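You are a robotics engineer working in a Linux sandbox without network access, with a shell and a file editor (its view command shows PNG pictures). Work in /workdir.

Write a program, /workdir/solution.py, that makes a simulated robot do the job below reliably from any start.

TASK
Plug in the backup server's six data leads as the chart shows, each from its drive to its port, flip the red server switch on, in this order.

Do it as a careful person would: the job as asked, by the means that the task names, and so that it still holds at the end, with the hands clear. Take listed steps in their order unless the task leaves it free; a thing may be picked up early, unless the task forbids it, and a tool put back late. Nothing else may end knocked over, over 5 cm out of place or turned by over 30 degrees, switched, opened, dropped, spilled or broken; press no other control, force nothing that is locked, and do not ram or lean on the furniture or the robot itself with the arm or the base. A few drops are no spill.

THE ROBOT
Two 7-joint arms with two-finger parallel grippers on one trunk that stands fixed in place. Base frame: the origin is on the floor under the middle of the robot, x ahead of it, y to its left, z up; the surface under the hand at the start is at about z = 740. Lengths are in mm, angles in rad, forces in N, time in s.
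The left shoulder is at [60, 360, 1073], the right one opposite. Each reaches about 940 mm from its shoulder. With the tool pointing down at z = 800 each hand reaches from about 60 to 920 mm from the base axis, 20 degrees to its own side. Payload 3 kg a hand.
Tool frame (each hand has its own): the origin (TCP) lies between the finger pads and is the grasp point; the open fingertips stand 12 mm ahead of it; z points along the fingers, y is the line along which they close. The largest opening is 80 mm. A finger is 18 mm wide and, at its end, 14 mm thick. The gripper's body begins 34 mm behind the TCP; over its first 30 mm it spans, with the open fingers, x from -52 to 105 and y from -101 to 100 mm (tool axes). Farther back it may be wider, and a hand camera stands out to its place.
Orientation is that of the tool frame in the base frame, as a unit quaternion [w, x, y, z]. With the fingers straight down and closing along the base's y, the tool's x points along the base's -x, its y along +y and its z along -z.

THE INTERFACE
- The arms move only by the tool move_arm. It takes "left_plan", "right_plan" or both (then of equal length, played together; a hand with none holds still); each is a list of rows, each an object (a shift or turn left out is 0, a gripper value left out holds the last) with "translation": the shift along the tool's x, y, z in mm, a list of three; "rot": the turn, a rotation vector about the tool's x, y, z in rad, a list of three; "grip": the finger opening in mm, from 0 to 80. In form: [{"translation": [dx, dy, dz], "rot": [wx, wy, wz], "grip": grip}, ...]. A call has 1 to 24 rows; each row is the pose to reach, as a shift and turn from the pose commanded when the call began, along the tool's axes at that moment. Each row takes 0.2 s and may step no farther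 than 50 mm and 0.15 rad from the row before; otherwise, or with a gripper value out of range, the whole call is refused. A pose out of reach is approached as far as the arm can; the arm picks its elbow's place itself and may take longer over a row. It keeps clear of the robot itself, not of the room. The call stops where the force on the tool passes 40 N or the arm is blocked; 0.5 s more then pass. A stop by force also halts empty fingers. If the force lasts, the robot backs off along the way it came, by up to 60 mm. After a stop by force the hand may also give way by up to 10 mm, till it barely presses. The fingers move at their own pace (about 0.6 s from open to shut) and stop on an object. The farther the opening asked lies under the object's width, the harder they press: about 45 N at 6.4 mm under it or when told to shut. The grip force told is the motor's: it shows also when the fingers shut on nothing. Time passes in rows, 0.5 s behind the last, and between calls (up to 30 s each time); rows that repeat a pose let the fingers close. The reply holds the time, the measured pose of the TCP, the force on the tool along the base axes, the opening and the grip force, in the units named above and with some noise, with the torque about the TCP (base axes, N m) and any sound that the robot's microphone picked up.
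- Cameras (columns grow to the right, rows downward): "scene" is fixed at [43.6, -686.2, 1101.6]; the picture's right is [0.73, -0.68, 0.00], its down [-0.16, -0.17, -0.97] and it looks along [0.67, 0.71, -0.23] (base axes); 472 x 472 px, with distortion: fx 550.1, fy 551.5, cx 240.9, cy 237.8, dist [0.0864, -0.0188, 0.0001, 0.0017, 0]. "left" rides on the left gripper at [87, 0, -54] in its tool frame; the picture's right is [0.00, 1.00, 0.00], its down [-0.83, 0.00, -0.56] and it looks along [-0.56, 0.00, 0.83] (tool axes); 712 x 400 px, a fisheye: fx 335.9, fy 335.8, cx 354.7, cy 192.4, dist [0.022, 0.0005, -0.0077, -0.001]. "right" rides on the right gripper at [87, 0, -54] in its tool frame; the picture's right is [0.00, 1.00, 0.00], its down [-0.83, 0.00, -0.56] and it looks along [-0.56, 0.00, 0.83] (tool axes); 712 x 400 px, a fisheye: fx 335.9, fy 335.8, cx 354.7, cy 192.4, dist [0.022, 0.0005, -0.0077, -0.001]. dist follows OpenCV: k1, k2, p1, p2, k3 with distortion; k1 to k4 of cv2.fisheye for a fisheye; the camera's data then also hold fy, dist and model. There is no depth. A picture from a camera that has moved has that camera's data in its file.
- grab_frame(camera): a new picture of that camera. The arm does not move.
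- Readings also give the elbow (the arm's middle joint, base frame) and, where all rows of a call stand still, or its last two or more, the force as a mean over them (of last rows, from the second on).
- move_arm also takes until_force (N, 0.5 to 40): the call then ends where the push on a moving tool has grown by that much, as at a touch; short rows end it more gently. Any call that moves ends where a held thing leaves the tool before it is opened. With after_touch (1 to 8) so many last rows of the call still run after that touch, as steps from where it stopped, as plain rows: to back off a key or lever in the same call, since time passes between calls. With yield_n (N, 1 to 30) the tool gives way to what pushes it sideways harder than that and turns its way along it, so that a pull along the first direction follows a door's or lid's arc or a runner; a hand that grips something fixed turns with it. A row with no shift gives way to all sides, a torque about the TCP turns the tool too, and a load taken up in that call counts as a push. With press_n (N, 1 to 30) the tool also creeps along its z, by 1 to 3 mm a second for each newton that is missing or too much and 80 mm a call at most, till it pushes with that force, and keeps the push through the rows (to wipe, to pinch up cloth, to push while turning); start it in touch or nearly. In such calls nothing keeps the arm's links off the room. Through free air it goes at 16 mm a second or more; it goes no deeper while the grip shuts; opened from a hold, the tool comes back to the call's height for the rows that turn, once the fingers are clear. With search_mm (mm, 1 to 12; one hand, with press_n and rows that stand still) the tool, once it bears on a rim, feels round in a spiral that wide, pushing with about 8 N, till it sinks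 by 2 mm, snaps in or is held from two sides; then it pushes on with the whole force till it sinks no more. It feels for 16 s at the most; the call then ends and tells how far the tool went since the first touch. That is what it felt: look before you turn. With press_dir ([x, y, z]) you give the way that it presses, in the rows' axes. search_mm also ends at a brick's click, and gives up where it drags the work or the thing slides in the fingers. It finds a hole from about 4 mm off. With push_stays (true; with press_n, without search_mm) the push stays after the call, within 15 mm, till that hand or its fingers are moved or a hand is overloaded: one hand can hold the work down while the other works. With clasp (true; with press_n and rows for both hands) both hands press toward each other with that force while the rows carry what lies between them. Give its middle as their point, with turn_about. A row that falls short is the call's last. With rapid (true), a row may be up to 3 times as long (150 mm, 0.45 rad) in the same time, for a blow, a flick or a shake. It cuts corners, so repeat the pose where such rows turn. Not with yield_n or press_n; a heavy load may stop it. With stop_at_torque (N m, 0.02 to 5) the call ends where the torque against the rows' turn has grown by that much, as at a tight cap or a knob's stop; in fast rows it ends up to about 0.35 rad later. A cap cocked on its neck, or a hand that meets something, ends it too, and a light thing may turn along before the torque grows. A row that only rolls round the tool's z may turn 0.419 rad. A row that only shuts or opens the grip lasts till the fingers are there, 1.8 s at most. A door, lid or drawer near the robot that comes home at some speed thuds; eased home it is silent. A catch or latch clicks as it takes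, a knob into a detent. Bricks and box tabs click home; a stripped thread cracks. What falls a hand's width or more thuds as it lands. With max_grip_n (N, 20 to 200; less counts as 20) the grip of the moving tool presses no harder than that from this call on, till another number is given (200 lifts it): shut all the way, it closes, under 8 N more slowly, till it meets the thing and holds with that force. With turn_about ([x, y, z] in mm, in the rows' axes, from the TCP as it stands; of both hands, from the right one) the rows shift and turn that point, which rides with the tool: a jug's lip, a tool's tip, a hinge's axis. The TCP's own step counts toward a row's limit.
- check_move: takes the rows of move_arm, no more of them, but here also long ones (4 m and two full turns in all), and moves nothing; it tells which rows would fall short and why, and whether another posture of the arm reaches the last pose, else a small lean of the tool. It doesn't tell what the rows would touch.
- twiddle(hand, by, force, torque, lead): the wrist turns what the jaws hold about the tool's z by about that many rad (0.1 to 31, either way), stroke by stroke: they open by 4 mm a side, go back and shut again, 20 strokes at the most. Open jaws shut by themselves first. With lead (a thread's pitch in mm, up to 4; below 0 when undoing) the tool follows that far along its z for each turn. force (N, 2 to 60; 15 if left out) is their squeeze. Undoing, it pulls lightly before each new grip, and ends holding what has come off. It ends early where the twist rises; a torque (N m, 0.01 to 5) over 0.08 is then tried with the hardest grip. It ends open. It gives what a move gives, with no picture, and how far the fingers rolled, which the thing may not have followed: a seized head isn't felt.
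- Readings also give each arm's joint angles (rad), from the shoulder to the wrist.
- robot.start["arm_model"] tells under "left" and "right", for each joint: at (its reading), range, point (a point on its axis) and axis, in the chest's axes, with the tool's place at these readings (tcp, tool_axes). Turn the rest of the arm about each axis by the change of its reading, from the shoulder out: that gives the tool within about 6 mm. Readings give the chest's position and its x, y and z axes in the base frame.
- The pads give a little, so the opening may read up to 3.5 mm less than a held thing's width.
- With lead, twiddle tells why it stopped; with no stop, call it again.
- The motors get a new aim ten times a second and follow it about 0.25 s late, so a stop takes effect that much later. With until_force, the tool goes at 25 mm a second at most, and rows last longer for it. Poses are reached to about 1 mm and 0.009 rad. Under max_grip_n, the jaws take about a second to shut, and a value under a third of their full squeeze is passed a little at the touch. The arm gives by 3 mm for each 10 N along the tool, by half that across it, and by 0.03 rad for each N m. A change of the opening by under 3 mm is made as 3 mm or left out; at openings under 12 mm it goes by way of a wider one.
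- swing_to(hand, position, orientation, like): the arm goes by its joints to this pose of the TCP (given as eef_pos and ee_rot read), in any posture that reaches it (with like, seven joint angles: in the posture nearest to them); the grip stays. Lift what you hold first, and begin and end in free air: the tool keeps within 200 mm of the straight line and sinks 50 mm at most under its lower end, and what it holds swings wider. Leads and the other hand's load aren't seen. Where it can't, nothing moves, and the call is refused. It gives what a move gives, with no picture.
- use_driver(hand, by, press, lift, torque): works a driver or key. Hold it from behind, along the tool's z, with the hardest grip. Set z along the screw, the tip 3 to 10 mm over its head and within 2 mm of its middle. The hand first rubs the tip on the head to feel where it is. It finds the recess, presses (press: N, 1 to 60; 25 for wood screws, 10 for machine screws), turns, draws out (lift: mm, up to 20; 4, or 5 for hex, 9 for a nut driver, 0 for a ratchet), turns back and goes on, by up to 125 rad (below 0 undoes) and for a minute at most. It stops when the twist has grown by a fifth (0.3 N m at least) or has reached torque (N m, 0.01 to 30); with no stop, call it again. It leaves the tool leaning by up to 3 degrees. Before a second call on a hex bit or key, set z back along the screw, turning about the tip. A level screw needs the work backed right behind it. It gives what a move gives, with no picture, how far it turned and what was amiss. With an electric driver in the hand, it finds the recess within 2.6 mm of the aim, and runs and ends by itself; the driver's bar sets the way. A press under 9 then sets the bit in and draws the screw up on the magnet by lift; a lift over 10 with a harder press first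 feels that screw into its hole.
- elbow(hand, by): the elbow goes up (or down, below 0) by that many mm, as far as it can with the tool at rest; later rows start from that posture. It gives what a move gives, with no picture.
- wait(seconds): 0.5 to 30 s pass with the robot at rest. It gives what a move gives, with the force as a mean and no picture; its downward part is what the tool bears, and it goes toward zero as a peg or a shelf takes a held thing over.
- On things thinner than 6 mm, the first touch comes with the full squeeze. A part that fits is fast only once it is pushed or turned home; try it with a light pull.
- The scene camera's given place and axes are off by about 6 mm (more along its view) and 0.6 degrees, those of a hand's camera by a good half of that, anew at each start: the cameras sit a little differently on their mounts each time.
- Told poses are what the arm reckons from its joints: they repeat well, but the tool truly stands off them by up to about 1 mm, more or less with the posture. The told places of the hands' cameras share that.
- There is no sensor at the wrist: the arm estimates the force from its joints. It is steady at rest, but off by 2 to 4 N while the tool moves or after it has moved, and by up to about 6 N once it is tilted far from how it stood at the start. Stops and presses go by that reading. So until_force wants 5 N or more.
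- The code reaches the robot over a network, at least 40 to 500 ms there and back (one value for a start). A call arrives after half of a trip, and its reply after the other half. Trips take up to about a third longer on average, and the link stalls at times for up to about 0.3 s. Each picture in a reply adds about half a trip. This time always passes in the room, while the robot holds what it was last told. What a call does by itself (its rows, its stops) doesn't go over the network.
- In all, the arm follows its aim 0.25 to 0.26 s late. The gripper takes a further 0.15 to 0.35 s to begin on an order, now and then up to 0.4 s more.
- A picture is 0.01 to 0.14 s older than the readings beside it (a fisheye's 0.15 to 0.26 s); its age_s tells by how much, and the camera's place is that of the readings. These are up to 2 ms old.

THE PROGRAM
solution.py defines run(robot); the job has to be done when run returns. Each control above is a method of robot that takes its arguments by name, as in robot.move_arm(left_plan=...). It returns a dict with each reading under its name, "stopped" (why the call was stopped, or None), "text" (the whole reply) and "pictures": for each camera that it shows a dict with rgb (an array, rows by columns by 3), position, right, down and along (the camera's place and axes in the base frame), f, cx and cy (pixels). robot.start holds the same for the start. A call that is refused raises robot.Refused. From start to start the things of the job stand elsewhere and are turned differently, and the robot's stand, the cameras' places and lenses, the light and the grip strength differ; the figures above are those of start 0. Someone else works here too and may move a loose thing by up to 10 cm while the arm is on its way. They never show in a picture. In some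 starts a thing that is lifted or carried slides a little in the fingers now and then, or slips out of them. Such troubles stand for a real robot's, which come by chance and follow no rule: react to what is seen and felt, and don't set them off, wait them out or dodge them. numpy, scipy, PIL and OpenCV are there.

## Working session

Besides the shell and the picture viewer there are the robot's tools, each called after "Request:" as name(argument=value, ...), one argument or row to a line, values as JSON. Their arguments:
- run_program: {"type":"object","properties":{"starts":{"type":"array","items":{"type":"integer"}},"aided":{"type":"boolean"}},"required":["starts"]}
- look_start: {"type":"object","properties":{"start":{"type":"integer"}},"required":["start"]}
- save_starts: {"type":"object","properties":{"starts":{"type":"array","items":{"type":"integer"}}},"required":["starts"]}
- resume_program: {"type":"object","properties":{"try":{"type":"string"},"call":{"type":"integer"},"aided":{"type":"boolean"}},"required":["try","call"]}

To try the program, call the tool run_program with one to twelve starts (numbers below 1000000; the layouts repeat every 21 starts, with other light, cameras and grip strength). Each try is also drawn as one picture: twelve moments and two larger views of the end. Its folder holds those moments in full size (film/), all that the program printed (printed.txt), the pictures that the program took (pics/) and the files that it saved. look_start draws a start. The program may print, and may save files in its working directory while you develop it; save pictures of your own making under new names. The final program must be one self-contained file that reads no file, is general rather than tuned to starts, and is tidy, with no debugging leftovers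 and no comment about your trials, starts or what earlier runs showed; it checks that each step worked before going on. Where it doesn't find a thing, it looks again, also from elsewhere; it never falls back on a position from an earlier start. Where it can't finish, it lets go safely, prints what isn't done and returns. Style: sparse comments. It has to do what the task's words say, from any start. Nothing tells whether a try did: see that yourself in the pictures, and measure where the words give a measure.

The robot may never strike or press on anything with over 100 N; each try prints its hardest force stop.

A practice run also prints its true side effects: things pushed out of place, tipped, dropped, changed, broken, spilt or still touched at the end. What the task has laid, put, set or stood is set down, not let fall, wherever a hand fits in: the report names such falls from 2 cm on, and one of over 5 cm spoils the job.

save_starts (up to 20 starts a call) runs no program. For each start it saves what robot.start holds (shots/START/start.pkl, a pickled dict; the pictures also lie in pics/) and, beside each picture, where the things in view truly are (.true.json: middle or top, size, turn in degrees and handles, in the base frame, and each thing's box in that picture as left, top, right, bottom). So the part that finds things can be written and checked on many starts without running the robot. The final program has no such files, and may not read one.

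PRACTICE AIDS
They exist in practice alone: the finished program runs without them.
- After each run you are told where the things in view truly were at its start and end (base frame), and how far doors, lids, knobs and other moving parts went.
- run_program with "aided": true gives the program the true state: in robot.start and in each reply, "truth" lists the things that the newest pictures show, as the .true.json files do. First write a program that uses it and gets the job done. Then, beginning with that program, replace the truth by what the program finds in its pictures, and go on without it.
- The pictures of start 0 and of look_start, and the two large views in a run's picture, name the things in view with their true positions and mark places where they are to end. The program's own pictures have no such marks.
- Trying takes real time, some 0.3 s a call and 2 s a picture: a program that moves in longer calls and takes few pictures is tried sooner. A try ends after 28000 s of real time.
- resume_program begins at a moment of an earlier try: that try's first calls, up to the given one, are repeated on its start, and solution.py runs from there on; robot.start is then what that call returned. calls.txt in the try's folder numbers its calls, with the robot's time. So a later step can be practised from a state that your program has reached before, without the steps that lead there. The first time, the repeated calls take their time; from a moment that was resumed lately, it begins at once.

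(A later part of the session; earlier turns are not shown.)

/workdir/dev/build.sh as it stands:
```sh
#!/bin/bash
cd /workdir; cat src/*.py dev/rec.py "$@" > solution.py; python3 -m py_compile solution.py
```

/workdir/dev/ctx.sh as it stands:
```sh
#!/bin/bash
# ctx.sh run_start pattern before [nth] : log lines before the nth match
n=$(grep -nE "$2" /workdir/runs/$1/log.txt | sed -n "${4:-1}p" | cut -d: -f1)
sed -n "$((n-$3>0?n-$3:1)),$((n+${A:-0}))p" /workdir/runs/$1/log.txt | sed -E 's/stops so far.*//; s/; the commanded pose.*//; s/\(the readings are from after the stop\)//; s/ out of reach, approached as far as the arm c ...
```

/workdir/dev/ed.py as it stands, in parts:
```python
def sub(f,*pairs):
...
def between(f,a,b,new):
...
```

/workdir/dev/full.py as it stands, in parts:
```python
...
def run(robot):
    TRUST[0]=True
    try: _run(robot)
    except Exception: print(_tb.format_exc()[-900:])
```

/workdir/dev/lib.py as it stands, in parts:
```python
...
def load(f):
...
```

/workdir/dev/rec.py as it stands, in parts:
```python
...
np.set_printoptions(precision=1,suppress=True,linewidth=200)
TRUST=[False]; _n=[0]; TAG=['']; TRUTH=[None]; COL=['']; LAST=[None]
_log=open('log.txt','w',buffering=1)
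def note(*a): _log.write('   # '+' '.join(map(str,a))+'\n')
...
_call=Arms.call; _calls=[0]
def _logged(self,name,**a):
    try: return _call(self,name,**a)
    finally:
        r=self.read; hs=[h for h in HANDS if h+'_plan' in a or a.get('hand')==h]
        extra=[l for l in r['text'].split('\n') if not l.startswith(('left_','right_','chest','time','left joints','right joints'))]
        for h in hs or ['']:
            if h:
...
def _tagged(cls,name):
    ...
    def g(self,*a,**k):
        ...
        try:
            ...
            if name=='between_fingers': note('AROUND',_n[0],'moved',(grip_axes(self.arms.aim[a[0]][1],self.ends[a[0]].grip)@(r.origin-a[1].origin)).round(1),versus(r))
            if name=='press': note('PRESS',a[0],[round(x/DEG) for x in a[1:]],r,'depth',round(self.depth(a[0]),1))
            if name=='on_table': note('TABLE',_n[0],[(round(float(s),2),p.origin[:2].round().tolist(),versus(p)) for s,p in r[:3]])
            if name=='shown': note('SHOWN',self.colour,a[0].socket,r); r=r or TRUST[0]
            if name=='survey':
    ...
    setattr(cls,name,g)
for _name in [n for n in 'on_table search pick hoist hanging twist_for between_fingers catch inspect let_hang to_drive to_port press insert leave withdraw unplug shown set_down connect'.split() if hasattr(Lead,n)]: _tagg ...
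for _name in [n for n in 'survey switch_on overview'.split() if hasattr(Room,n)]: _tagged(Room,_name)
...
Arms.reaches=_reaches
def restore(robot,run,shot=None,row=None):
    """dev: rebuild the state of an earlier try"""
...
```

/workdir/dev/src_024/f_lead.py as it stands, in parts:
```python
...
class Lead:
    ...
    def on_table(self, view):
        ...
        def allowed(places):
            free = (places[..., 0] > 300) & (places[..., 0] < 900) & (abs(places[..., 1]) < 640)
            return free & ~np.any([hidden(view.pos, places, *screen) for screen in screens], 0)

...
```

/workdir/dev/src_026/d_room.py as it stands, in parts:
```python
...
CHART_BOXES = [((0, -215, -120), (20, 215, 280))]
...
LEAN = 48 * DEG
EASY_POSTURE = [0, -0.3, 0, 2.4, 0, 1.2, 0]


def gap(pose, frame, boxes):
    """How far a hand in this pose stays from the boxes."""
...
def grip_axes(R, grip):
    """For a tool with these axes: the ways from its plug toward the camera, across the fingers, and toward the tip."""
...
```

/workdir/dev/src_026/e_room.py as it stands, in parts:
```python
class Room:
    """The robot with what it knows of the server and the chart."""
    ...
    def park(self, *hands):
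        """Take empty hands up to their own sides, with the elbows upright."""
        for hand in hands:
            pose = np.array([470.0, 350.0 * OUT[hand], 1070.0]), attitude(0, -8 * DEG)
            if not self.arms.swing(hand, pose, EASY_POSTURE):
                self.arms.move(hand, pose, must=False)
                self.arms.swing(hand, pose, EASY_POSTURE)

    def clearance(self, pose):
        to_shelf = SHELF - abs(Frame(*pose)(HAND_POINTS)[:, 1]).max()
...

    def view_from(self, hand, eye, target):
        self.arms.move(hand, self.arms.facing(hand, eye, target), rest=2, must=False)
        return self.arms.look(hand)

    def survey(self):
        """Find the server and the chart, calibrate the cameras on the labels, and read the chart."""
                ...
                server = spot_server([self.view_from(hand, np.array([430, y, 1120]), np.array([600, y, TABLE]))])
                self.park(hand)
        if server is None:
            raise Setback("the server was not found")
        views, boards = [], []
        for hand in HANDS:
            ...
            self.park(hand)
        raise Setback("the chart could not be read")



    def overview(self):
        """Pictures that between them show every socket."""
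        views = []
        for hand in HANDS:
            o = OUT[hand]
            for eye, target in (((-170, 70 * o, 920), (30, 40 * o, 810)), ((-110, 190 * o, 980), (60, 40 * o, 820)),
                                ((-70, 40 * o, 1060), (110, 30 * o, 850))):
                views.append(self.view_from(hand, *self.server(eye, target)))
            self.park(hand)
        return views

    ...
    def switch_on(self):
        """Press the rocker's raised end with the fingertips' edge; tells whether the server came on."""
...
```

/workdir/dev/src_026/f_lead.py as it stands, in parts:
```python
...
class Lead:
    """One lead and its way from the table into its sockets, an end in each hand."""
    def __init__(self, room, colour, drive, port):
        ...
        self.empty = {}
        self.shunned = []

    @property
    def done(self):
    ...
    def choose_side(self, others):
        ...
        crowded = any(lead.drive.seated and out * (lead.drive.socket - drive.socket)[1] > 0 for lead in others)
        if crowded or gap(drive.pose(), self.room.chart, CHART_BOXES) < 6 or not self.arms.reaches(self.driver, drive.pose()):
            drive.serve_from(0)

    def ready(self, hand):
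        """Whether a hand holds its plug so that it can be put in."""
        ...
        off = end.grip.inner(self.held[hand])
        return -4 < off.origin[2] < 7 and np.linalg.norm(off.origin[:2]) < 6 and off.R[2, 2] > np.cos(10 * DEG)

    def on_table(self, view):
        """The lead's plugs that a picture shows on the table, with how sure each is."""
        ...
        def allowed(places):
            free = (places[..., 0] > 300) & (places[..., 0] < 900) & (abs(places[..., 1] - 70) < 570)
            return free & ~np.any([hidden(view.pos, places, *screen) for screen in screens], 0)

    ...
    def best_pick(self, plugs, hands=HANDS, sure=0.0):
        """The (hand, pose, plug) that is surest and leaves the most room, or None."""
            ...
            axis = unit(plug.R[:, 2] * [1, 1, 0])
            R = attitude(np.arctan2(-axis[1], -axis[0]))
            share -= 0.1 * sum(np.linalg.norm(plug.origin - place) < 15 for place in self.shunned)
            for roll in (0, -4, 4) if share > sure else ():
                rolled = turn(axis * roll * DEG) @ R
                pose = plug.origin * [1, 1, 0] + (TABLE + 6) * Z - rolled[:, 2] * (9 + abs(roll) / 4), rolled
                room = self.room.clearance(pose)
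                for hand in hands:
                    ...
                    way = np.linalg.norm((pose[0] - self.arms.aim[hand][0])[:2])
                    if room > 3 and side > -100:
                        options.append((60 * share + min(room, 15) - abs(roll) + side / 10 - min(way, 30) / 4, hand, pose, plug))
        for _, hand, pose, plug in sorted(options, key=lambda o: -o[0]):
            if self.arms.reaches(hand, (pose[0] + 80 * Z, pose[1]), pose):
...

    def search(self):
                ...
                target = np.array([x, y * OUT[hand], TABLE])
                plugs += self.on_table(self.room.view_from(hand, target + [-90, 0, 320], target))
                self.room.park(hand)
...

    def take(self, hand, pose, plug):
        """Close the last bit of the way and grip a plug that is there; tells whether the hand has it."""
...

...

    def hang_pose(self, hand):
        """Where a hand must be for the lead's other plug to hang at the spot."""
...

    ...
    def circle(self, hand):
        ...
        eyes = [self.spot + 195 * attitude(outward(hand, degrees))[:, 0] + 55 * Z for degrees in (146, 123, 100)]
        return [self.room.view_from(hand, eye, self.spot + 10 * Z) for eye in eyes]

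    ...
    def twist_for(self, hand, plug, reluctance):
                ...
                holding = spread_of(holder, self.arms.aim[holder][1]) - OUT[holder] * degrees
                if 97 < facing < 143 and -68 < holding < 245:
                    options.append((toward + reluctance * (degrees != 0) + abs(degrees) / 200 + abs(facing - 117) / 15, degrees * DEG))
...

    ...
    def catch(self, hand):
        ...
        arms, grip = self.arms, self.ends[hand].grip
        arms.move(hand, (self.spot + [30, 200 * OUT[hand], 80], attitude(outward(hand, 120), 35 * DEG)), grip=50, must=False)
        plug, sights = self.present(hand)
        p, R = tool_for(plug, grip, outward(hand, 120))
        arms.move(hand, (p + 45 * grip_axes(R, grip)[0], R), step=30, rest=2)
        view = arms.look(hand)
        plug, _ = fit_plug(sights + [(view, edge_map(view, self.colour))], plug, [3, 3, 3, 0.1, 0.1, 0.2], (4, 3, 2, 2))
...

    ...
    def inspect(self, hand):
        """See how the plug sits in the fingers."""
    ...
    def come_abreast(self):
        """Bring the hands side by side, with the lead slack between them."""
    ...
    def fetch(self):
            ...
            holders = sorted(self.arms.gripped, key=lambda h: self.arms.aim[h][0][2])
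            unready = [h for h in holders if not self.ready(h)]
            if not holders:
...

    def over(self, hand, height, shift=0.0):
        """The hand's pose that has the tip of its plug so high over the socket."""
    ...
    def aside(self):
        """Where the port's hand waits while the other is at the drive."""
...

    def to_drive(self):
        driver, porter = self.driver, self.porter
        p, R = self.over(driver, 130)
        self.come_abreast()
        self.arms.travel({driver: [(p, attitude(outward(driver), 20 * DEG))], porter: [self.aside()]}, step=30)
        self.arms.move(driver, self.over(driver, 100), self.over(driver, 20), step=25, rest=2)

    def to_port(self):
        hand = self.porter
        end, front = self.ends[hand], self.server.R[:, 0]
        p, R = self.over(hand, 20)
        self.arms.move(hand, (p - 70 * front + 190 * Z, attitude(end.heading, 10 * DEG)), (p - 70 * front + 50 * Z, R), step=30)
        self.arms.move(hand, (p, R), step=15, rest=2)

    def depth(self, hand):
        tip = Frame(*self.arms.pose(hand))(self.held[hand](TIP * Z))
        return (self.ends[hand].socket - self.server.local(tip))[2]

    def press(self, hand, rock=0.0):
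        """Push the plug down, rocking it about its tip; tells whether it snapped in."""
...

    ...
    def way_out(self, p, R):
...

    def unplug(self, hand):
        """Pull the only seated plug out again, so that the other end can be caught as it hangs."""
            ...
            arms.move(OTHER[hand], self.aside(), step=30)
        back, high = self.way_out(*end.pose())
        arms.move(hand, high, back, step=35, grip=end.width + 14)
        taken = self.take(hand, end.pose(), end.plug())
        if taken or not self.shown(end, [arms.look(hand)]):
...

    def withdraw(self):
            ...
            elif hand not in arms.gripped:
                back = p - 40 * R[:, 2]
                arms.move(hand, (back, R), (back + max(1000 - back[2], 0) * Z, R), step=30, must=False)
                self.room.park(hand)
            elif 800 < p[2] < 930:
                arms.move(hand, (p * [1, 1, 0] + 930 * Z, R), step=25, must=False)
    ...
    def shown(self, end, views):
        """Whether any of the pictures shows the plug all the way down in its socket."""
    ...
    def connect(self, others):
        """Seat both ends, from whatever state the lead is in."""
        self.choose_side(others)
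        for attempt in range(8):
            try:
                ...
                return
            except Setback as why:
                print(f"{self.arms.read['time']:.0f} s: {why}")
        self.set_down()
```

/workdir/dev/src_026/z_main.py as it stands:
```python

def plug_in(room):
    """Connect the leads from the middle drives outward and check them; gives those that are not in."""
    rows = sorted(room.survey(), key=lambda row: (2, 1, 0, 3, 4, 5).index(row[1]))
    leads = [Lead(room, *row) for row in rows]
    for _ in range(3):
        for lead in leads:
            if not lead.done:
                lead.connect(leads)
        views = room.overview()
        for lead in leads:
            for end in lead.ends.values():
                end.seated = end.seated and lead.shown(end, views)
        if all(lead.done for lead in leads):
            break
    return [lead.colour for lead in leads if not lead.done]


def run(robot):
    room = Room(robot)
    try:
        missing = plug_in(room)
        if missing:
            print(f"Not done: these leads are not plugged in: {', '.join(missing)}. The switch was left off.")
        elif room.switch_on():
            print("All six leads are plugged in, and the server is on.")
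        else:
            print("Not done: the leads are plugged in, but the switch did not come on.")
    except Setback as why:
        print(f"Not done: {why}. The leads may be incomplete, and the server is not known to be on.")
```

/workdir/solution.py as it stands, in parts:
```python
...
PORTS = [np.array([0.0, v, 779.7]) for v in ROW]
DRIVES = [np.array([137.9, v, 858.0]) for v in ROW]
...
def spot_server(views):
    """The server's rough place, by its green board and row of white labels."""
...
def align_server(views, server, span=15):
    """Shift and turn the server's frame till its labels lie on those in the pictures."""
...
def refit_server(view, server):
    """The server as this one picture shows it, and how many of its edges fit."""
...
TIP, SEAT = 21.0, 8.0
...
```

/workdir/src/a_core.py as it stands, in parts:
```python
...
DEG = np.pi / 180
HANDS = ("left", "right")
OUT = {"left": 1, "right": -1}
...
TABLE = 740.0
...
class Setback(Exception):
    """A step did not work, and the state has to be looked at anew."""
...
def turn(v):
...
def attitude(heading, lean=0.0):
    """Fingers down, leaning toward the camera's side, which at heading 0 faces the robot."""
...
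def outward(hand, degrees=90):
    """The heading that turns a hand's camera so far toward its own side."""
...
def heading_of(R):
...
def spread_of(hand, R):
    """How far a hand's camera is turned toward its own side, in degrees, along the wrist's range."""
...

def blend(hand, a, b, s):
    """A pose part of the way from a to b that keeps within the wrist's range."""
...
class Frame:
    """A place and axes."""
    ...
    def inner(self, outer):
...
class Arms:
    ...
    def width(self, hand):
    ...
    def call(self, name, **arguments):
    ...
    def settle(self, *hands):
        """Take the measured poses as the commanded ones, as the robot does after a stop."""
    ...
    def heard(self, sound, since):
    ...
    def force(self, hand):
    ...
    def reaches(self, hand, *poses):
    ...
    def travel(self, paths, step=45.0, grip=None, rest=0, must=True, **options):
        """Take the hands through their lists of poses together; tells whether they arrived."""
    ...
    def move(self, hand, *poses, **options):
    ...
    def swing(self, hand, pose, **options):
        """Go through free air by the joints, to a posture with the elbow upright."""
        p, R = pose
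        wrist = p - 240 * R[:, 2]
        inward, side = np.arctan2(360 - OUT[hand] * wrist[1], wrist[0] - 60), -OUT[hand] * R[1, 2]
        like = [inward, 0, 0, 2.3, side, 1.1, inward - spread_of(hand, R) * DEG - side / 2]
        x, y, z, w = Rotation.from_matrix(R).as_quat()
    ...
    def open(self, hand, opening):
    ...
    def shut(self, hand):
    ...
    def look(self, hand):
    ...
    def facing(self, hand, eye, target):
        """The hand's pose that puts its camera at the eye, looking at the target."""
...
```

```bash
cd /workdir; python3 -c "
import pickle,glob
f=sorted(glob.glob('shots/*/start.pkl'))[0]; d=pickle.load(open(f,'rb'))
for h in ('left','right'):
    m=d['arm_model'][h]; print(h,[ (j['range'],j['axis']) for j in m['joints']] if 'joints' in m else m)
"; grep -h "REACH" runs/026*/log.txt | cut -c1-260 | sort | uniq -c | sort -rn | head -12; grep -h "pick move" runs/026*/log.txt runs/024*/log.txt | awk '/ 75[0-9]\] /' | grep -E "w(16|17|1[0-5])" | sed -E 's/ F\[[^]]*\]//' | cut -c1-130 | head -60
```

```text
left {'at': [0.048, -0.02182, -0.00279, 2.11551, -0.0014, 1.04859, 0.04311], 'range': [[-2.86234, 2.86234], [-1.72788, 1.72788], [-2.86234, 2.86234], [0.10472, 3.03687], [-2.86234, 2.86234], [-0.57596, 3.12414], [-3.64774, 2.07694]], 'point': [[60.0, 360.0, 0.0], [60.0, 360.0, 0.0], [53.1, 360.3, 315.9], [135.5, 356.6, 317.7], [509.0, 339.7, 197.4], [509.0, 339.7, 197.4], [596.8, 335.8, 90.3]], 'axis': [[0.0, 0.0, -1.0], [0.048, 0.9988, 0.0], [0.0217, -0.001, -0.9998], [0.0452, 0.999, -0.0001], [-0.8655, 0.0392, 0.4995], [0.0459, 0.9989, 0.0011], [0.0008, -0.0012, 1.0]], 'slides': [False, False, False, False, False, False, False], 'tcp': [596.8, 335.9, -9.7], 'tool_axes': [[-1.0, 0.0027, 0.0008], [0.0027, 1.0, 0.0012], [-0.0008, 0.0012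, -1.0]]}
right {'at': [0.36181, 0.04224, 0.07592, 2.00818, -0.00436, 1.09153, 0.43825], 'range': [[-2.86234, 2.86234], [-1.72788, 1.72788], [-2.86234, 2.86234], [0.10472, 3.03687], [-2.86234, 2.86234], [-0.57596, 3.12414], [-3.64774, 2.07694]], 'point': [[60.0, -360.0, 0.0], [60.0, -360.0, 0.0], [72.5, -355.3, 315.7], [147.1, -320.3, 312.3], [490.1, -159.5, 208.3], [490.1, -159.5, 208.3], [569.7, -122.1, 101.3]], 'axis': [[0.0, 0.0, 1.0], [-0.3539, 0.9353, 0.0], [0.0394, 0.0149, 0.9991], [-0.4238, 0.9058, 0.0032], [0.8031, 0.3773, -0.4612], [-0.4256, 0.9049, -0.0006], [0.0002, -0.0006, -1.0]], 'slides': [False, False, False, False, False, False, False], 'tcp': [569.7, -122.2, 1.3], 'tool_axes': [[-1.0, -0.0013, -0.0002], [-0.0013, 1.0, -0.0006], [0.0002, -0.0006, -1.0]]}
      2    # REACH False left [815. -10. 878.] left hand would fall short: row 1 (row 1: the arm is stretched; short by 16.0 mm and 0.052 rad; no clear posture reaches the last pose from here; it does with the tool turned by [-0.087, -0.332, 0.401] rad about the base 
      2    # REACH False left [805. -48. 878.] left hand would fall short: row 1 (row 1: the arm is stretched; short by 19.0 mm and 0.07 rad; no clear posture reaches the last pose from here; it does with the tool turned by [-0.087, -0.332, 0.401] rad about the base a
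      1    # REACH False left [815. -10. 878.] left hand would fall short: row 1 (row 1: the arm is stretched; short by 18.0 mm and 0.07 rad; no clear posture reaches the last pose from here; it does with the tool turned by [-0.087, -0.332, 0.401] rad about the base a
      1    # REACH False left [805. -48. 878.] left hand would fall short: row 1 (row 1: the arm is stretched; short by 20.0 mm and 0.07 rad; no clear posture reaches the last pose from here; it does with the tool turned by [-0.087, -0.332, 0.401] rad about the base a
      1    # REACH False left [796. -87. 878.] left hand would fall short: row 1 (row 1: the arm is stretched; short by 25.0 mm and 0.087 rad; no clear posture reaches the last pose from here)
      1    # REACH False left [796. -87. 878.] left hand would fall short: row 1 (row 1: the arm is stretched; short by 24.0 mm and 0.087 rad; no clear posture reaches the last pose from here)
      1    # REACH False left [796. -87. 878.] left hand would fall short: row 1 (row 1: the arm is stretched; short by 23.0 mm and 0.07 rad; no clear posture reaches the last pose from here)
  48.8 gpick move l p[507 455 755] hd-36 ln0 w16.1 el[ 271  385 1321] q[-0.1  0.5 -0.1  2.5  0.2  0.2 -1. ] 
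 213.3 ypick move r p[ 464 -281  755] hd18 ln0 w16.2 el[ 254 -324 1334] q[ 0.2  0.4  0.   2.6 -0.   0.1 -0.1] 
 348.7 rpick move l p[450  97 755] hd27 ln0 w16.1 el[ 262  275 1315] q[ 0.3  0.5  0.2  2.4 -0.4  0.2  1.4] 
 482.7 bpick move r p[ 516 -332  755] hd29 ln0 w16.1 el[ 271 -346 1322] q[ 0.1  0.4 -0.   2.5  0.   0.2 -0.4] 
 835.6 ppick move r p[ 431 -131  755] hd24 ln0 w16.2 el[ 249 -277 1326] q[ 0.4  0.4  0.1  2.5 -0.3  0.2  0.4] stops so far: 1, the
  49.0 gpick move l p[469 325 755] hd-23 ln0 w16.1 el[ 256  343 1334] q[ 0.1  0.4  0.   2.6  0.   0.1 -0.3] 
 174.7 ypick move r p[ 439 -439  755] hd5 ln0 w16.1 el[ 248 -387 1339] q[-0.1  0.4 -0.   2.7  0.2  0.1 -0.4] 
 317.5 rpick move l p[463  99 755] hd-21 ln0 w16.1 el[ 261  267 1313] q[ 0.4  0.5  0.1  2.4 -0.3  0.3  0.4] 
1509.8 wpick move l p[458 177 756] hd-27 ln0 w16.1 el[ 255  293 1327] q[ 0.3  0.4  0.1  2.5 -0.2  0.2  0.1] stops so far: 1, the h
2359.5 ppick move r p[ 448 -309  755] hd-23 ln0 w16.1 el[ 250 -347 1338] q[ 0.1  0.4  0.   2.7 -0.2  0.1  0.7] stops so far: 1, th
3273.7 rpick move r p[ 526 -293  755] hd-98 ln0 w16.1 el[ 275 -335 1318] q[ 0.1  0.5  0.   2.4 -0.1  0.2  1.9] stops so far: 1, th
4425.5 wpick move r p[ 486 -198  756] hd99 ln4 w17.0 el[ 259 -289 1322] q[ 0.3  0.4  0.   2.5 -0.1  0.1 -1.3] hardest press of bas
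5092.8 ppick move l p[507 271 755] hd-62 ln0 w16.1 el[ 266  316 1322] q[ 0.2  0.4 -0.   2.5  0.   0.2 -0.9] hardest press of base,
6750.8 ppick move r p[ 533 -327  755] hd-66 ln0 w16.1 el[ 278 -362 1316] q[-0.   0.5  0.1  2.4 -0.2  0.2  1.3] hardest press of ba
7274.9 ppick move l p[498 348 755] hd3 ln0 w16.1 el[ 265  363 1327] q[-0.   0.4  0.   2.6 -0.1  0.2  0.1] hardest press of base, t
  60.0 gpick move l p[409 378 755] hd-26 ln0 w16.1 el[ 240  362 1346] q[-0.   0.3  0.   2.8  0.2 -0.  -0.7] 
 227.1 ypick move r p[ 465 -338  755] hd31 ln0 w16.1 el[ 254 -343 1335] q[ 0.1  0.4 -0.   2.6  0.1  0.1 -0.6] 
 406.7 rpick move l p[573 182 755] hd-28 ln0 w16.1 el[ 295  300 1291] q[ 0.2  0.6  0.1  2.2 -0.2  0.4 -0. ] 
 554.7 bpick move r p[ 413 -483  755] hd17 ln0 w16.1 el[ 242 -401 1341] q[-0.2  0.4 -0.1  2.7  0.3  0.1 -0.9] 
1048.6 wpick move l p[472 271 755] hd18 ln0 w16.1 el[ 259  335 1331] q[ 0.1  0.4  0.1  2.6 -0.2  0.1  0.7] stops so far: 10, the h
1738.5 wpick move l p[436  65 755] hd-86 ln0 w16.1 el[ 248  245 1314] q[ 0.5  0.5  0.1  2.4 -0.2  0.3 -0.7] stops so far: 25, the 
2401.2 wpick move l p[438  62 755] hd-89 ln0 w16.1 el[ 249  245 1313] q[ 0.5  0.5  0.1  2.4 -0.2  0.3 -0.7] stops so far: 40, the 
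  50.9 gpick move l p[643 297 755] hd4 ln0 w16.1 el[ 318  340 1272] q[ 0.1  0.7  0.   2.  -0.   0.4  0.2] 
 209.5 ypick move r p[ 491 -437  756] hd-18 ln0 w16.1 el[ 263 -388 1327] q[-0.1  0.4 -0.   2.6  0.1  0.2  0.1] hardest press of ba
 643.6 rpick move l p[504 122 755] hd20 ln0 w16.1 el[ 278  285 1305] q[ 0.3  0.5  0.2  2.3 -0.3  0.3  1.1] hardest press of base, 
1097.3 wpick move l p[415 226 755] hd-54 ln0 w16.1 el[ 237  299 1341] q[ 0.3  0.4  0.   2.7 -0.1  0.1 -0.5] hardest press of base,
1256.1 ppick move r p[ 535 -338  755] hd-5 ln0 w16.1 el[ 278 -353 1316] q[ 0.   0.5  0.   2.4 -0.   0.2  0.2] hardest press of bas
  49.6 gpick move l p[577 345 755] hd-32 ln0 w16.0 el[ 293  352 1302] q[ 0.   0.5 -0.   2.3  0.   0.3 -0.5] 
 185.5 ypick move r p[ 487 -355  756] hd5 ln4 w16.2 el[ 261 -357 1330] q[ 0.   0.4  0.   2.6  0.3  0.2 -0.4] 
 671.6 rpick move l p[524 141 755] hd-0 ln0 w16.0 el[ 281  288 1303] q[ 0.3  0.5  0.1  2.3 -0.2  0.3  0.6] 
 811.7 bpick move r p[ 446 -425  755] hd18 ln0 w16.0 el[ 250 -379 1338] q[-0.1  0.4 -0.   2.7  0.2  0.1 -0.6] 
 989.3 wpick move l p[471 251 755] hd84 ln0 w16.0 el[ 260  327 1329] q[ 0.1  0.4  0.1  2.6 -0.2  0.2  1.9] stops so far: 5, the ha
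1167.8 ppick move r p[ 619 -364  755] hd19 ln0 w16.0 el[ 308 -361 1285] q[-0.   0.6 -0.   2.1  0.   0.4 -0.3] stops so far: 5, the
  50.6 gpick move l p[613 322 755] hd-14 ln0 w16.1 el[ 306  348 1287] q[ 0.   0.6  0.   2.2 -0.   0.4 -0.2] 
 231.8 ypick move r p[ 508 -309  755] hd41 ln0 w16.2 el[ 268 -334 1323] q[ 0.1  0.4 -0.   2.5  0.   0.2 -0.6] stops so far: 1, the
 426.3 rpick move l p[488 120 755] hd0 ln0 w16.1 el[ 271  281 1310] q[ 0.3  0.5  0.2  2.4 -0.3  0.3  0.7] stops so far: 2, the har
 652.4 bpick move r p[ 623 -476  755] hd-11 ln0 w16.1 el[ 311 -399 1278] q[-0.1  0.6 -0.1  2.1  0.1  0.4 -0.1] stops so far: 2, th
 859.2 wpick move l p[527 234 755] hd19 ln0 w16.1 el[ 278  322 1313] q[ 0.1  0.5  0.1  2.4 -0.2  0.2  0.7] stops so far: 2, the ha
1056.7 ppick move r p[ 641 -363  755] hd12 ln0 w16.1 el[ 316 -358 1275] q[ 0.   0.6 -0.   2.1  0.   0.4 -0.2] stops so far: 2, the
1488.1 gpick move r p[ 432 -379  755] hd30 ln0 w16.1 el[ 245 -361 1342] q[ 0.   0.3 -0.   2.8  0.1  0.  -0.7] stops so far: 2, the
1664.1 ypick move l p[540  25 755] hd-171 ln0 w16.1 el[ 287  234 1272] q[ 0.5  0.7  0.1  2.  -0.2  0.5 -2.2] stops so far: 2, the 
1868.7 rpick move r p[ 489 -307  756] hd-37 ln0 w16.3 el[ 263 -351 1328] q[ 0.   0.4  0.1  2.6 -0.2  0.2  0.9] hardest press of ba
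2110.2 gpick move l p[391 177 755] hd25 ln0 w16.1 el[ 239  298 1339] q[ 0.3  0.4  0.1  2.7 -0.5  0.1  1.3] hardest press of base, 
2299.2 ypick move l p[542  69 756] hd-33 ln0 w16.1 el[ 291  262 1282] q[ 0.3  0.6  0.2  2.1 -0.3  0.4  0.1] hardest press of base,
2549.3 rpick move l p[528 338 755] hd139 ln0 w16.2 el[ 265  503 1284] q[ 2.3 -0.7 -2.4  2.4 -1.1  0.5 -3.1] hardest press of base,
  50.9 gpick move l p[587 499 755] hd-39 ln0 w15.8 el[ 300  403 1291] q[-0.1  0.6 -0.1  2.2  0.1  0.4 -1. ] 
 307.1 ypick move r p[ 491 -260  755] hd-21 ln0 w15.8 el[ 247 -262 1322] q[ 0.6  0.5 -0.2  2.5  0.5  0.2  0.2] 
 492.8 rpick move l p[442 192 754] hd-8 ln0 w15.8 el[ 249  296 1331] q[ 0.3  0.4  0.1  2.6 -0.2  0.1  0.4] 
 650.5 bpick move r p[ 667 -317  754] hd19 ln0 w15.8 el[ 328 -405 1253] q[-0.3  0.7  0.3  1.9 -0.4  0.5  0. ] 
 802.0 wpick move l p[590 347 755] hd91 ln0 w15.8 el[ 298  365 1297] q[-0.   0.6  0.1  2.2 -0.1  0.3  1.7] 
 996.5 ppick move r p[477 -85 755] hd4 ln0 w15.8 el[ 269 -267 1306] q[ 0.4  0.5  0.2  2.3 -0.3  0.3  0.7] 
  50.4 gpick move l p[599 393 755] hd-9 ln0 w16.0 el[ 298  405 1292] q[-0.2  0.6  0.1  2.2 -0.2  0.4 -0.1] 
 223.0 ypick move r p[ 608 -345  755] hd-12 ln0 w16.0 el[ 304 -355 1290] q[ 0.   0.6  0.   2.2 -0.   0.4  0.2] 
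 371.9 rpick move l p[574 208 756] hd-34 ln0 w16.0 el[ 294  308 1295] q[ 0.2  0.6  0.1  2.2 -0.1  0.4 -0.2] 
 500.6 bpick move r p[ 621 -474  755] hd-14 ln0 w16.0 el[ 311 -399 1279] q[-0.1  0.6 -0.1  2.1  0.1  0.4 -0. ] 
 672.1 wpick move l p[482 230 755] hd-22 ln0 w16.0 el[ 261  312 1326] q[ 0.2  0.4  0.1  2.5 -0.1  0.2  0. ] 
 813.4 ppick move r p[ 427 -186  755] hd30 ln0 w16.0 el[ 243 -291 1334] q[ 0.3  0.4  0.1  2.6 -0.2  0.1  0.1] 
  59.8 gpick move l p[478 477 755] hd-8 ln0 w16.0 el[ 261  398 1328] q[-0.2  0.4 -0.1  2.6  0.2  0.2 -0.6] 
 266.9 ypick move r p[ 680 -269  755] hd28 ln0 w16.0 el[ 332 -333 1251] q[ 0.1  0.7  0.1  1.9 -0.1  0.5 -0.3] 
 520.6 rpick move l p[395 294 755] hd10 ln0 w16.0 el[ 235  332 1347] q[ 0.2  0.3 -0.   2.8 -0.2 -0.   0.5] 
```

```bash
cd /workdir; python3 dev/srv.py runs/026_start12 | head; grep -nE "leave" runs/026_start12/log.txt | sed -E 's/ el\[[^]]*\] q\[[^]]*\]//; s/stops so far.*//' | cut -c1-200 | head -50
```

```text
runs/026_start12
   115r_binspect 672 [('y', 10, [2.0, 0.0])]
   132l_binspect 805 [('r', 10, [56.0, -63.0]), ('r', 11, [59.0, -77.0]), ('y', 10, [48.0, -62.0]), ('y', 11, [55.0, -77.0])]
   137l_binspect 883 [('b', 11, [-2.0, -1.0])]
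   146l_wsearch 1036 [('r', 10, [-2.0, 3.0]), ('r', 11, [-3.0, 5.0]), ('y', 10, [0.0, 3.0]), ('y', 11, [-2.0, 5.0])]
97: 179.8 gleave move l p[694 -47 877] hd-5 ln47 w26.0 F[ 0 -1  1] 
98: 181.3 gleave move l p[660 -42 904] hd-4 ln46 w26.0 F[-1  0  0] 
99: 182.9 gleave move l p[ 632  -40 1038] hd-4 ln14 w26.0 F[0 0 0] 
100: 186.2 gleave swin l p[ 470  350 1070] hd0 ln8 w26.0 F[ 1 -1  0] 
110: 203.8 gleave move r p[562  44 798] hd-5 ln52 w26.0 F[1 0 3] 
111: 205.5 gleave move r p[526  45 828] hd-5 ln52 w26.0 F[1 0 1] 
112: 207.8 gleave move r p[ 494   49 1041] hd-4 ln15 w26.0 F[ 0 -1  0] 
113: 211.4 gleave swin r p[ 471 -350 1070] hd0 ln8 w26.0 F[ 0  0 -1] 
189: 349.0 yleave move l p[696  -7 877] hd-5 ln46 w26.0 F[-2  0  2] 
190: 350.5 yleave move l p[662  -2 906] hd-5 ln46 w26.0 F[0 1 0] 
191: 352.1 yleave move l p[ 633   -2 1039] hd-5 ln15 w26.0 F[-1 -2  0] 
192: 355.4 yleave swin l p[ 470  350 1070] hd-0 ln8 w26.0 F[ 2 -1  1] 
208: 382.2 yleave move r p[549 -75 800] hd-5 ln51 w25.2 F[1 1 1] 
209: 383.6 yleave move r p[513 -73 831] hd-5 ln51 w25.2 F[0 0 2] 
210: 385.9 yleave move r p[ 480  -70 1042] hd-5 ln15 w25.2 F[-1 -1  0] 
211: 391.3 yleave swin r p[ 470 -350 1070] hd-0 ln8 w25.2 F[-1  0  0] 
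284: 508.4 rleave move l p[700  33 877] hd-5 ln47 w26.0 F[-1  0  1] 
285: 510.0 rleave move l p[665  37 905] hd-5 ln47 w26.0 F[ 2 -1 -1] 
286: 512.1 rleave move l p[ 636   39 1038] hd-5 ln15 w26.0 F[ 0  0 -1] 
287: 515.4 rleave swin l p[ 470  350 1070] hd0 ln8 w26.0 F[ 1  0 -1] 
295: 530.6 rleave move r p[557   4 799] hd-5 ln48 w25.2 F[0 0 3] 
296: 532.2 rleave move r p[524   6 830] hd-5 ln48 w25.2 F[2 1 1] 
297: 534.6 rleave move r p[ 494    8 1040] hd-5 ln15 w25.2 F[-1  0  1] 
298: 539.2 rleave swin r p[ 470 -350 1070] hd0 ln8 w25.2 F[ 0 -1  0] 
465: 791.0 bleave move r p[694 -89 877] hd85 ln46 w30.4 F[ 1  0 -1] 
466: 792.4 bleave move r p[ 686 -121  906] hd86 ln45 w30.4 F[ 1  2 -2] 
467: 794.1 bleave move r p[ 675 -128  998] hd87 ln21 w30.4 F[0 0 0] 
468:   # SETBACK leave a move ended early: stopped in row 4 (right hand): the force on the tool passed its limit at 42 N (the readings are from after the stop); the commanded pose is now the measured 
```

```bash
cd /workdir; Q=1 W=170 dev/ctx.sh 026_start2 "forearm" 32 | grep -v "#" | sed -E 's/ F\[[^]]*\]//'; cat dev/elb.py
```

```text
  79.4 ghanging move r p[ 453  -80 1005] hd123 ln43 w50.0 el[ 135 -331 1389] q[ 0.9 -0.  -0.5  2.3  0.8  1.2 -2.2] 
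  81.2 ghanging move r p[ 418  -94 1005] hd100 ln43 w50.0 el[  81 -396 1397] q[ 0.9 -0.3 -0.5  2.6  0.9  0.8 -2. ] 
  83.7 gcatch move r p[422 -43 939] hd118 ln45 w50.0 el[ 143 -303 1384] q[ 1.   0.1 -0.5  2.4  1.1  1.  -2.4] 
  86.3 gcatch move r p[401  -3 938] hd117 ln45 w50.0 el[ 138 -293 1383] q[ 1.1  0.1 -0.4  2.4  1.2  0.9 -2.3] 
  88.6 gcatch move r p[401  -3 938] hd117 ln45 w12.0 el[ 139 -292 1383] q[ 1.1  0.1 -0.4  2.4  1.2  0.9 -2.3] 
  91.3 glet_hang move l p[ 400   67 1235] hd-90 ln0 w16.1 el[  20  358 1397] q[ 0.4 -0.4  0.2  2.   0.1  1.5 -0.9] 
  93.5 glet_hang move l p[ 400  110 1090] hd-90 ln25 w16.1 el[ -11  400 1389] q[ 0.5 -0.5  0.   2.6  0.5  0.9 -1.3] 
  93.5 glet_hang move r p[ 400 -110 1091] hd90 ln25 w12.0 el[   8 -434 1387] q[ 0.8 -0.5 -0.2  2.6  0.3  0.8 -1.2] 
  95.6 glet_hang move l p[400   1 955] hd-105 ln70 w16.1 el[ 154  298 1380] q[ 0.8  0.1 -0.3  2.5  1.6  1.2 -2.6] 
  95.6 glet_hang move r p[ 400  -67 1250] hd90 ln0 w12.0 el[  38 -377 1398] q[ 0.7 -0.3  0.   2.   0.   1.5 -0.9] 
  97.2 glet_hang move l p[400   0 954] hd-105 ln70 w50.2 el[ 155  297 1379] q[ 0.8  0.1 -0.3  2.5  1.6  1.2 -2.6] 
  98.8 glet_hang move l p[430 131 960] hd-110 ln48 w50.2 el[ 120  352 1394] q[ 0.7 -0.1 -0.4  2.5  1.   1.  -2.3] 
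 100.1 gcatch move l p[ 430  200 1009] hd-120 ln35 w50.2 el[  73  390 1398] q[ 0.6 -0.3 -0.4  2.5  0.5  1.1 -2.2] 
 101.9 ghanging move l p[ 478   53 1004] hd-146 ln43 w50.2 el[ 189  284 1363] q[ 0.7  0.2 -0.3  2.   0.7  1.5 -2.4] 
 103.7 ghanging move l p[ 451   80 1004] hd-123 ln43 w50.2 el[ 134  331 1390] q[ 0.7 -0.  -0.3  2.3  0.8  1.2 -2.2] 
 105.5 ghanging move l p[ 417   93 1005] hd-100 ln43 w50.2 el[  73  381 1399] q[ 0.8 -0.3 -0.3  2.6  1.   0.8 -2. ] 
 110.2 gcatch move r p[ 332  -12 1257] hd4 ln0 w12.0 el[   7 -358 1395] q[ 0.5 -0.4  0.3  2.   0.1  1.5  0.7] 
 113.8 gcatch move r p[ 345   36 1247] hd-40 ln0 w12.0 el[  38 -328 1397] q[ 0.4 -0.3  0.5  1.9  0.1  1.5  1.5] 
 117.6 ghanging move l p[ 478   53 1004] hd-146 ln43 w50.2 el[ 269  451 1307] q[ 2.4 -0.7 -1.8  2.   0.   1.2 -1.9] 
 119.4 ghanging move l p[ 452   80 1004] hd-123 ln43 w50.2 el[ 198  481 1343] q[ 2.  -0.6 -1.5  2.4  0.2  0.9 -1.8] 
 121.2 ghanging move l p[ 416   94 1005] hd-100 ln43 w50.2 el[ 138  510 1352] q[ 1.6 -0.6 -1.1  2.7  0.3  0.5 -1.6] 
 123.8 gcatch move l p[423  61 931] hd-111 ln60 w50.2 el[ 250  539 1269] q[ 2.1 -0.9 -1.7  2.6  0.4  0.5 -2. ] the left forearm leant on something, up to 273 
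import sys,re,collections,numpy as np
G=collections.defaultdict(list)
for f in sys.argv[1:]:
    for l in open(f):
        m=re.match(r'\s*\S+ (\w+) (\w+) ([lr]) p\[(.*?)\].* el\[(.*?)\]',l)
        if m:
            tag=m[1] if m[1] in('survey',) else m[1][1:]; e=[int(x) for x in m[5].split()]; G[tag,m[3]].append(abs(e[1]))
for t in sorted({k[0] for k in G}): print(f'{t:16s}',*[f"{h}: {np.percentile(G[t,h],[50,90,100]).round().astype(int)}" for h in 'lr' if G[t,h]])
```

```bash
cd /workdir; cat > /tmp/e1.py <<'EOF'
exec(open('/workdir/dev/ed.py').read())
sub('src/d_room.py',("EASY_POSTURE = [0, -0.3, 0, 2.4, 0, 1.2, 0]\n",""))
between('src/e_room.py','        for hand in hands:\n            pose = np.array([470.0','    def clearance','''        for hand in hands:
            y = np.clip(OUT[hand] * self.server.origin[1] + 350, 350, 460) if self.server else 350
            self.arms.swing(hand, (np.array([470.0, y * OUT[hand], 1070.0]), attitude(0, -8 * DEG)))

''')
sub('src/e_room.py',('''    def view_from(self, hand, eye, target):
        self.arms.move(hand, self.arms.facing(hand, eye, target), rest=2, must=False)
        return self.arms.look(hand)
''','''    def view_from(self, hand, eye, target, straight=True):
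        pose = self.arms.facing(hand, eye, target)
        if straight:
            self.arms.move(hand, pose, rest=2, must=False)
        else:
            self.arms.swing(hand, pose, rest=0)
        return self.arms.look(hand)
'''),('''could not be read")



''','''could not be read")

    def follow(self, views):
        """Keep up with the server, which a taut lead can drag along."""
        server, count = refit_server(views, self.server, 5)
        for rough in (self.server, spot_server(views) or self.server):
            other, more = refit_server(views, align_server(views, rough), 5)
            if more > 1.3 * count + 15:
                server, count = other, more
        server.origin[2] = self.server.origin[2]
        if count > 50 and np.linalg.norm(server(*PORTS, *DRIVES) - self.server(*PORTS, *DRIVES), axis=1).max() > 3.5:
            self.server.origin, self.server.R = server.origin, server.R

'''),('''            self.park(hand)
        return views
''','''            self.park(hand)
        self.follow(views)
        return views
'''))
sub('src/a_core.py',('''        inward, side = np.arctan2(360 - OUT[hand] * wrist[1], wrist[0] - 60), -OUT[hand] * R[1, 2]
''','''        inward, side = bearing(hand, p - 240 * R[:, 2]), -OUT[hand] * R[1, 2]
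'''),('''        wrist = p - 240 * R[:, 2]
''',''),('''def blend(hand''','''def bearing(hand, wrist):
    """How far an arm is turned inward at its shoulder."""
    return np.arctan2(360 - OUT[hand] * wrist[1], wrist[0] - 60)


def blend(hand'''))
sub('src/f_lead.py',
('''        if crowded or gap(drive.pose(), self.room.chart, CHART_BOXES) < 6 or not self.arms.reaches(self.driver, drive.pose()):
''','''        p, R = drive.pose()
        if crowded or gap((p, R), self.room.chart, CHART_BOXES) < 6 or not self.arms.reaches(self.driver, (p + [8, 0, 140], R)):
'''),
('def ready(self, hand):','def ready(self, hand, play=8.5):'),
('return -4 < off.origin[2] < 7 and np.linalg.norm(off.origin[:2]) < 6 and','return -4 < off.origin[2] < 7 and np.linalg.norm(off.origin[:2]) < play and'),
('unready = [h for h in holders if not self.ready(h)]','unready = [h for h in holders if not self.ready(h, 6)]'),
('(abs(places[..., 1] - 70) < 570)','(abs(places[..., 1]) < 640)'),
('''            R = attitude(np.arctan2(-axis[1], -axis[0]))
''',''),
('''            for roll in (0, -4, 4) if share > sure else ():
                rolled = turn(axis * roll * DEG) @ R
                pose = plug.origin * [1, 1, 0] + (TABLE + 6) * Z - rolled[:, 2] * (9 + abs(roll) / 4), rolled
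''','''            for roll, skew in ((0, 0), (-4, 0), (4, 0), (0, -22), (0, 22)) if share > sure else ():
                R = turn(axis * roll * DEG) @ attitude(np.arctan2(-axis[1], -axis[0]) + skew * DEG)
                pose = plug.origin * [1, 1, 0] + (TABLE + 6) * Z - R[:, 2] * (9 + abs(roll) / 4), R
'''),
('''                    if room > 3 and side > -100:
                        options.append((60 * share + min(room, 15) - abs(roll) + side / 10 - min(way, 30) / 4, hand, pose, plug))
''','''                    wrist = spread_of(hand, R) - bearing(hand, pose[0]) / DEG
                    if room > 3 and side > -100 and -112 < wrist < 200:
                        cost = abs(roll) + abs(skew) + min(way, 30) / 4
                        options.append((60 * share + min(room, 15) + side / 10 - cost, hand, pose, plug))
'''),
('''target + [-90, 0, 320], target))''','''target + [-90, 0, 320], target, straight=False))'''),
('''-68 < holding < 245''','''-50 < holding < 215'''),
('''        return [self.room.view_from(hand, eye, self.spot + 10 * Z) for eye in eyes]''','''        return [self.room.view_from(hand, eye, self.spot + 10 * Z, straight=False) for eye in eyes]'''),
('''        arms.move(hand, (self.spot + [30, 200 * OUT[hand], 80], attitude(outward(hand, 120), 35 * DEG)), grip=50, must=False)
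''','''        arms.swing(hand, (self.spot + [30, 200 * OUT[hand], 80], attitude(outward(hand, 120), 35 * DEG)), grip=50)
'''),
('''        arms.move(hand, (p + 45 * grip_axes(R, grip)[0], R), step=30, rest=2)
''','''        arms.swing(hand, (p + 45 * grip_axes(R, grip)[0], R), rest=0)
'''),
)
between('src/f_lead.py','    def take(self','    def hang_pose','''    def take(self, hand, pose, plug, least=9.5, most=18.2):
        """Close the last bit of the way and grip; tells whether the hand has something of the right width."""
        arms = self.arms
        arms.move(hand, pose, step=12, rest=1, until_force=12, must=False)
        if np.linalg.norm(arms.pose(hand)[0] - pose[0]) < 4 and least < arms.shut(hand) < most:
            self.held[hand] = Frame(*pose).inner(plug)
            self.caught.discard(hand)
            return True
        arms.open(hand, 26)
        return False

    def pick(self):
        """Take one of the plugs off the table: by its body, or by its tail where the fingers have no room."""
        arms = self.arms
        self.room.park(*HANDS)
        hand, pose, plug = self.search()
        arms.swing(hand, (pose[0] * [1, 1, 0] + 1040 * Z, pose[1]), grip=25)
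        for height in (80, 80, 120, 80):
            arms.move(hand, (pose[0] + height * Z, pose[1]), rest=2)
            near = [found for found in self.on_table(arms.look(hand)) if np.linalg.norm(found[1].origin - plug.origin) < 130]
            before, seen = pose, self.best_pick(near, [hand], 0.4)
            if seen:
                _, pose, plug = seen
                if np.linalg.norm(pose[0] - before[0]) < 12:
                    break
        p, R = pose
        arms.move(hand, (p + 22 * Z, R), step=30)
        if self.take(hand, pose, plug):
            return
        tail = p - 28 * plug.R[:, 2] * [1, 1, 0] - 1.5 * Z
        if seen and self.room.clearance((tail, R)) > 3:
            arms.move(hand, (p + 22 * Z, R), step=15)
            arms.move(hand, (tail + 22 * Z, R), grip=15, rest=2)
            if self.take(hand, (tail, R), plug, 1, 8):
                return
        self.shunned.append(plug.origin)
        raise Setback(f"the {self.colour} plug was not taken")

''')
between('src/f_lead.py','    def to_drive(self','    def depth','''    def to_drive(self):
        arms, driver = self.arms, self.driver
        self.come_abreast()
        high = self.over(driver, 130)
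        upright = high[0], attitude(outward(driver), 20 * DEG)
        if self.drive.wide and arms.reaches(driver, upright):
            high = upright
        arms.travel({driver: [high], self.porter: [self.aside()]}, step=30, rest=1)
        self.room.follow([arms.look(h) for h in HANDS])
        arms.move(driver, self.over(driver, 100), self.over(driver, 20), step=25, rest=2)

    def to_port(self):
        arms, hand, front = self.arms, self.porter, self.server.R[:, 0]
        arms.move(hand, (self.over(hand, 210)[0] - 70 * front, attitude(self.port.heading, 10 * DEG)), step=30, rest=1)
        self.room.follow([arms.look(hand)])
        arms.move(hand, self.over(hand, 70, -70 * front), step=30)
        arms.move(hand, self.over(hand, 20), step=15, rest=2)

''')
between('src/f_lead.py','    def press(self','    def unplug','''    def press(self, hand, sway=0.0, rock=0.0):
        """Push the plug down, swaying it sideways or rocking it about its tip; tells whether it snapped in."""
        arms, since = self.arms, len(self.arms.sounds)
        rows = [{"translation": [0, sway * side, 0], "rot": [0, rock * min(1, (i + 1) / 3), 0]}
                for i, side in enumerate((0.5, 1, 1, 0, -1, -1, 0, 0))]
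        options = {"press_n": 30, "turn_about": self.held[hand](TIP * Z).tolist()} if rock else {"press_n": 25}
        arms.call("move_arm", **{hand + "_plan": rows}, press_dir=(-arms.aim[hand][1][2]).tolist(), **options)
        arms.settle(hand)
        return arms.heard("snap", since)

    def port_offset(self, view):
        """Where the picture that shows the plug has its port: along and across the line of sight."""
        server, count = refit_server([view], self.server)
        off = (server(self.port.socket) - self.server(self.port.socket)) @ attitude(self.port.heading)[:, :2]
        return off * [0.5, 1] * (count >= 50)

    def insert(self, hand):
        """Try for the socket's mouth, mainly along the line of sight, where the plug's place is least sure."""
        arms, end = self.arms, self.ends[hand]
        for probe in ((0, 0), (2.3, 0), (-2.3, 0), (4.6, 0), (-4.6, 0), (1, 2.5), (-1, -2.5), (7, 0), (-7, 0)):
            view = self.inspect(hand)
            if not self.ready(hand):
                break
            shift = attitude(end.heading)[:, :2] @ (probe + self.port_offset(view) if end is self.port else probe)
            arms.move(hand, self.over(hand, 8, shift), self.over(hand, 2, shift), step=8, rest=2)
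            free = arms.force(hand)
            end.seated = self.press(hand) or self.press(hand, sway=2.5)
            for rock in (-5, 10, -15, 20):
                if not end.seated and self.depth(hand) > 2:
                    end.seated = self.press(hand, rock=rock * DEG)
            arms.shift(hand, (arms.force(hand) - free) * [0.2, 0.2, 0.45], rest=1, must=False)
            arms.settle(hand)
            if end.seated:
                return self.leave(hand)
            p, R = arms.aim[hand]
            arms.move(hand, (p + 15 * Z, R), self.over(hand, 20), step=8, rest=2)
        self.caught.discard(hand)
        raise Setback(f"the {self.colour} plug did not go in")

    def rise(self, hand, clear):
        """Take an empty hand up by way of a clear place, dodging any lead that hooks on to it."""
        arms, R = self.arms, self.arms.aim[hand][1]
        for dodge in (0 * Z, -40 * R[:, 2], 40 * R[:, 1], -40 * R[:, 1]):
            start = clear + dodge
            if dodge.any() and self.room.clearance((start, R)) < 5:
                continue
            top = start + max(1010 - start[2], 0) * Z
            if arms.move(hand, (clear, R), (start, R), (top, R), step=25, until_force=12, must=False):
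                break
        if arms.aim[hand][0][2] < 1040:
            arms.move(hand, aloft(*arms.aim[hand]), must=False)
        self.room.park(hand)

    def leave(self, hand):
        """Let go of a seated plug and draw back from it."""
        arms, end = self.arms, self.ends[hand]
        arms.open(hand, end.width + 14)
        arms.settle(hand)
        p, R = arms.aim[hand]
        self.rise(hand, p + 35 * Z if end.wide else p - 45 * R[:, 2])

''')
sub('src/f_lead.py',
('''        back, high = self.way_out(*end.pose())
        arms.move(hand, high, back, step=35, grip=end.width + 14)
''','''        arms.swing(hand, aloft(*end.pose()), grip=end.width + 14)
        self.room.follow([arms.look(hand)])
        p, R = end.pose()
        arms.move(hand, (p - 45 * R[:, 2], R), step=35)
'''),
('''                back = p - 40 * R[:, 2]
                arms.move(hand, (back, R), (back + max(1000 - back[2], 0) * Z, R), step=30, must=False)
                self.room.park(hand)
''','''                self.rise(hand, p - 40 * R[:, 2] * (p[2] < 1000))
'''),
('for attempt in range(8):','for attempt in range(6):'),
('''            except Setback as why:
                print(f"{self.arms.read['time']:.0f} s: {why}")
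''','''            except Setback as why:
                self.trouble = why
'''),
('''        self.shunned = []
''','''        self.shunned = []
        self.trouble = "it does not show in its sockets"
'''))
open('/workdir/src/d_room.py','a').write('''

def aloft(p, R):
    """A pose in free air, above and behind this one."""
    return (p - 60 * R[:, 2]) * [1, 1, 0] + 1050 * Z, attitude(heading_of(R), 15 * DEG)
''')
open('/workdir/src/z_main.py','w').write('''

def plug_in(room):
    """Connect the leads from the middle drives outward and check them; gives those that are not in."""
    rows = sorted(room.survey(), key=lambda row: (2, 3, 1, 0, 4, 5).index(row[1]))
    leads = missing = [Lead(room, *row) for row in rows]
    for _ in range(3):
        for lead in missing:
            lead.connect(leads)
        progress = any(lead.done for lead in missing)
        views = room.overview()
        for lead in leads:
            for end in lead.ends.values():
                end.seated = end.seated and lead.shown(end, views)
        missing = [lead for lead in leads if not lead.done]
        if not missing or not progress:
            break
    return missing


def run(robot):
    room = Room(robot)
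    try:
        missing = plug_in(room)
        for lead in missing:
            print(f"Not done: the {lead.colour} lead is not plugged in: {lead.trouble}.")
        if missing:
            print("Not done: the switch was left off.")
        elif room.switch_on():
            print("All six leads are plugged in, and the server is on.")
        else:
            print("Not done: the leads are plugged in, but the switch did not come on.")
    except Setback as why:
        print(f"Not done: {why}. The leads may be incomplete, and the server is not known to be on.")
''')
sub('dev/rec.py',
("note('PRESS',a[0],[round(x/DEG) for x in a[1:]],r,","note('PRESS',a[0],{x:round(y,2) for x,y in k.items()},r,"),
("; r=r or TRUST[0]",""),("TRUST=[False]; ",""),
("            if name=='shown'","            if name=='port_offset': note('PORT',r.round(1))\n            if name=='shown'"),
("press insert leave","press port_offset insert rise leave"),
("    try: return _call(self,name,**a)\n","    if self.read['time']>CAP[0]: raise KeyError('dev cap')\n    try: return _call(self,name,**a)\n"),
("_log=open(","CAP=[2400]\n_log=open("),
("def restore(",'''_follow=Room.follow
def follow(self,views):
    old=Frame(self.server.origin.copy(),self.server.R.copy()); s,n=refit_server(views,old,5); _follow(self,views)
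    note('FOLLOW',_n[0],'n',n,'d',(s(DRIVES[2])-old(DRIVES[2])).round(1),(s(PORTS[2])-old(PORTS[2])).round(1),'yaw',round((s.yaw-old.yaw)/DEG,2),'MOVED %s'%(self.server.origin-old.origin).round(1) if (self.server.origin!=old.origin).any() else '')
Room.follow=follow
def restore('''))
sub('dev/full.py',("    TRUST[0]=True\n",""))
EOF
python3 /tmp/e1.py && dev/build.sh dev/full.py && python3 -m pyflakes solution.py 2>/dev/null | head; cat src/*.py > /tmp/final.py; python3 -m pyflakes /tmp/final.py; grep -n "way_out\|LEAN\b" src/*.py
```

```text
src/b_server.py:14:CHART_LEAN = 22 * DEG
src/b_server.py:153:    return Frame([x, y, TABLE + 111], turn(Z * yaw) @ turn(Y * CHART_LEAN))
src/d_room.py:7:LEAN = 48 * DEG
src/f_lead.py:288:            low = self.spot + 25 * Z, attitude(outward(hand, 105), np.clip(lean_of(self.held[hand]), LEAN, 70 * DEG))
src/f_lead.py:291:        arms.move(hand, (self.spot + [30, 130 * OUT[hand], 30], attitude(outward(hand, 110), LEAN)), step=30)
python3.13: No module named pyflakes
```

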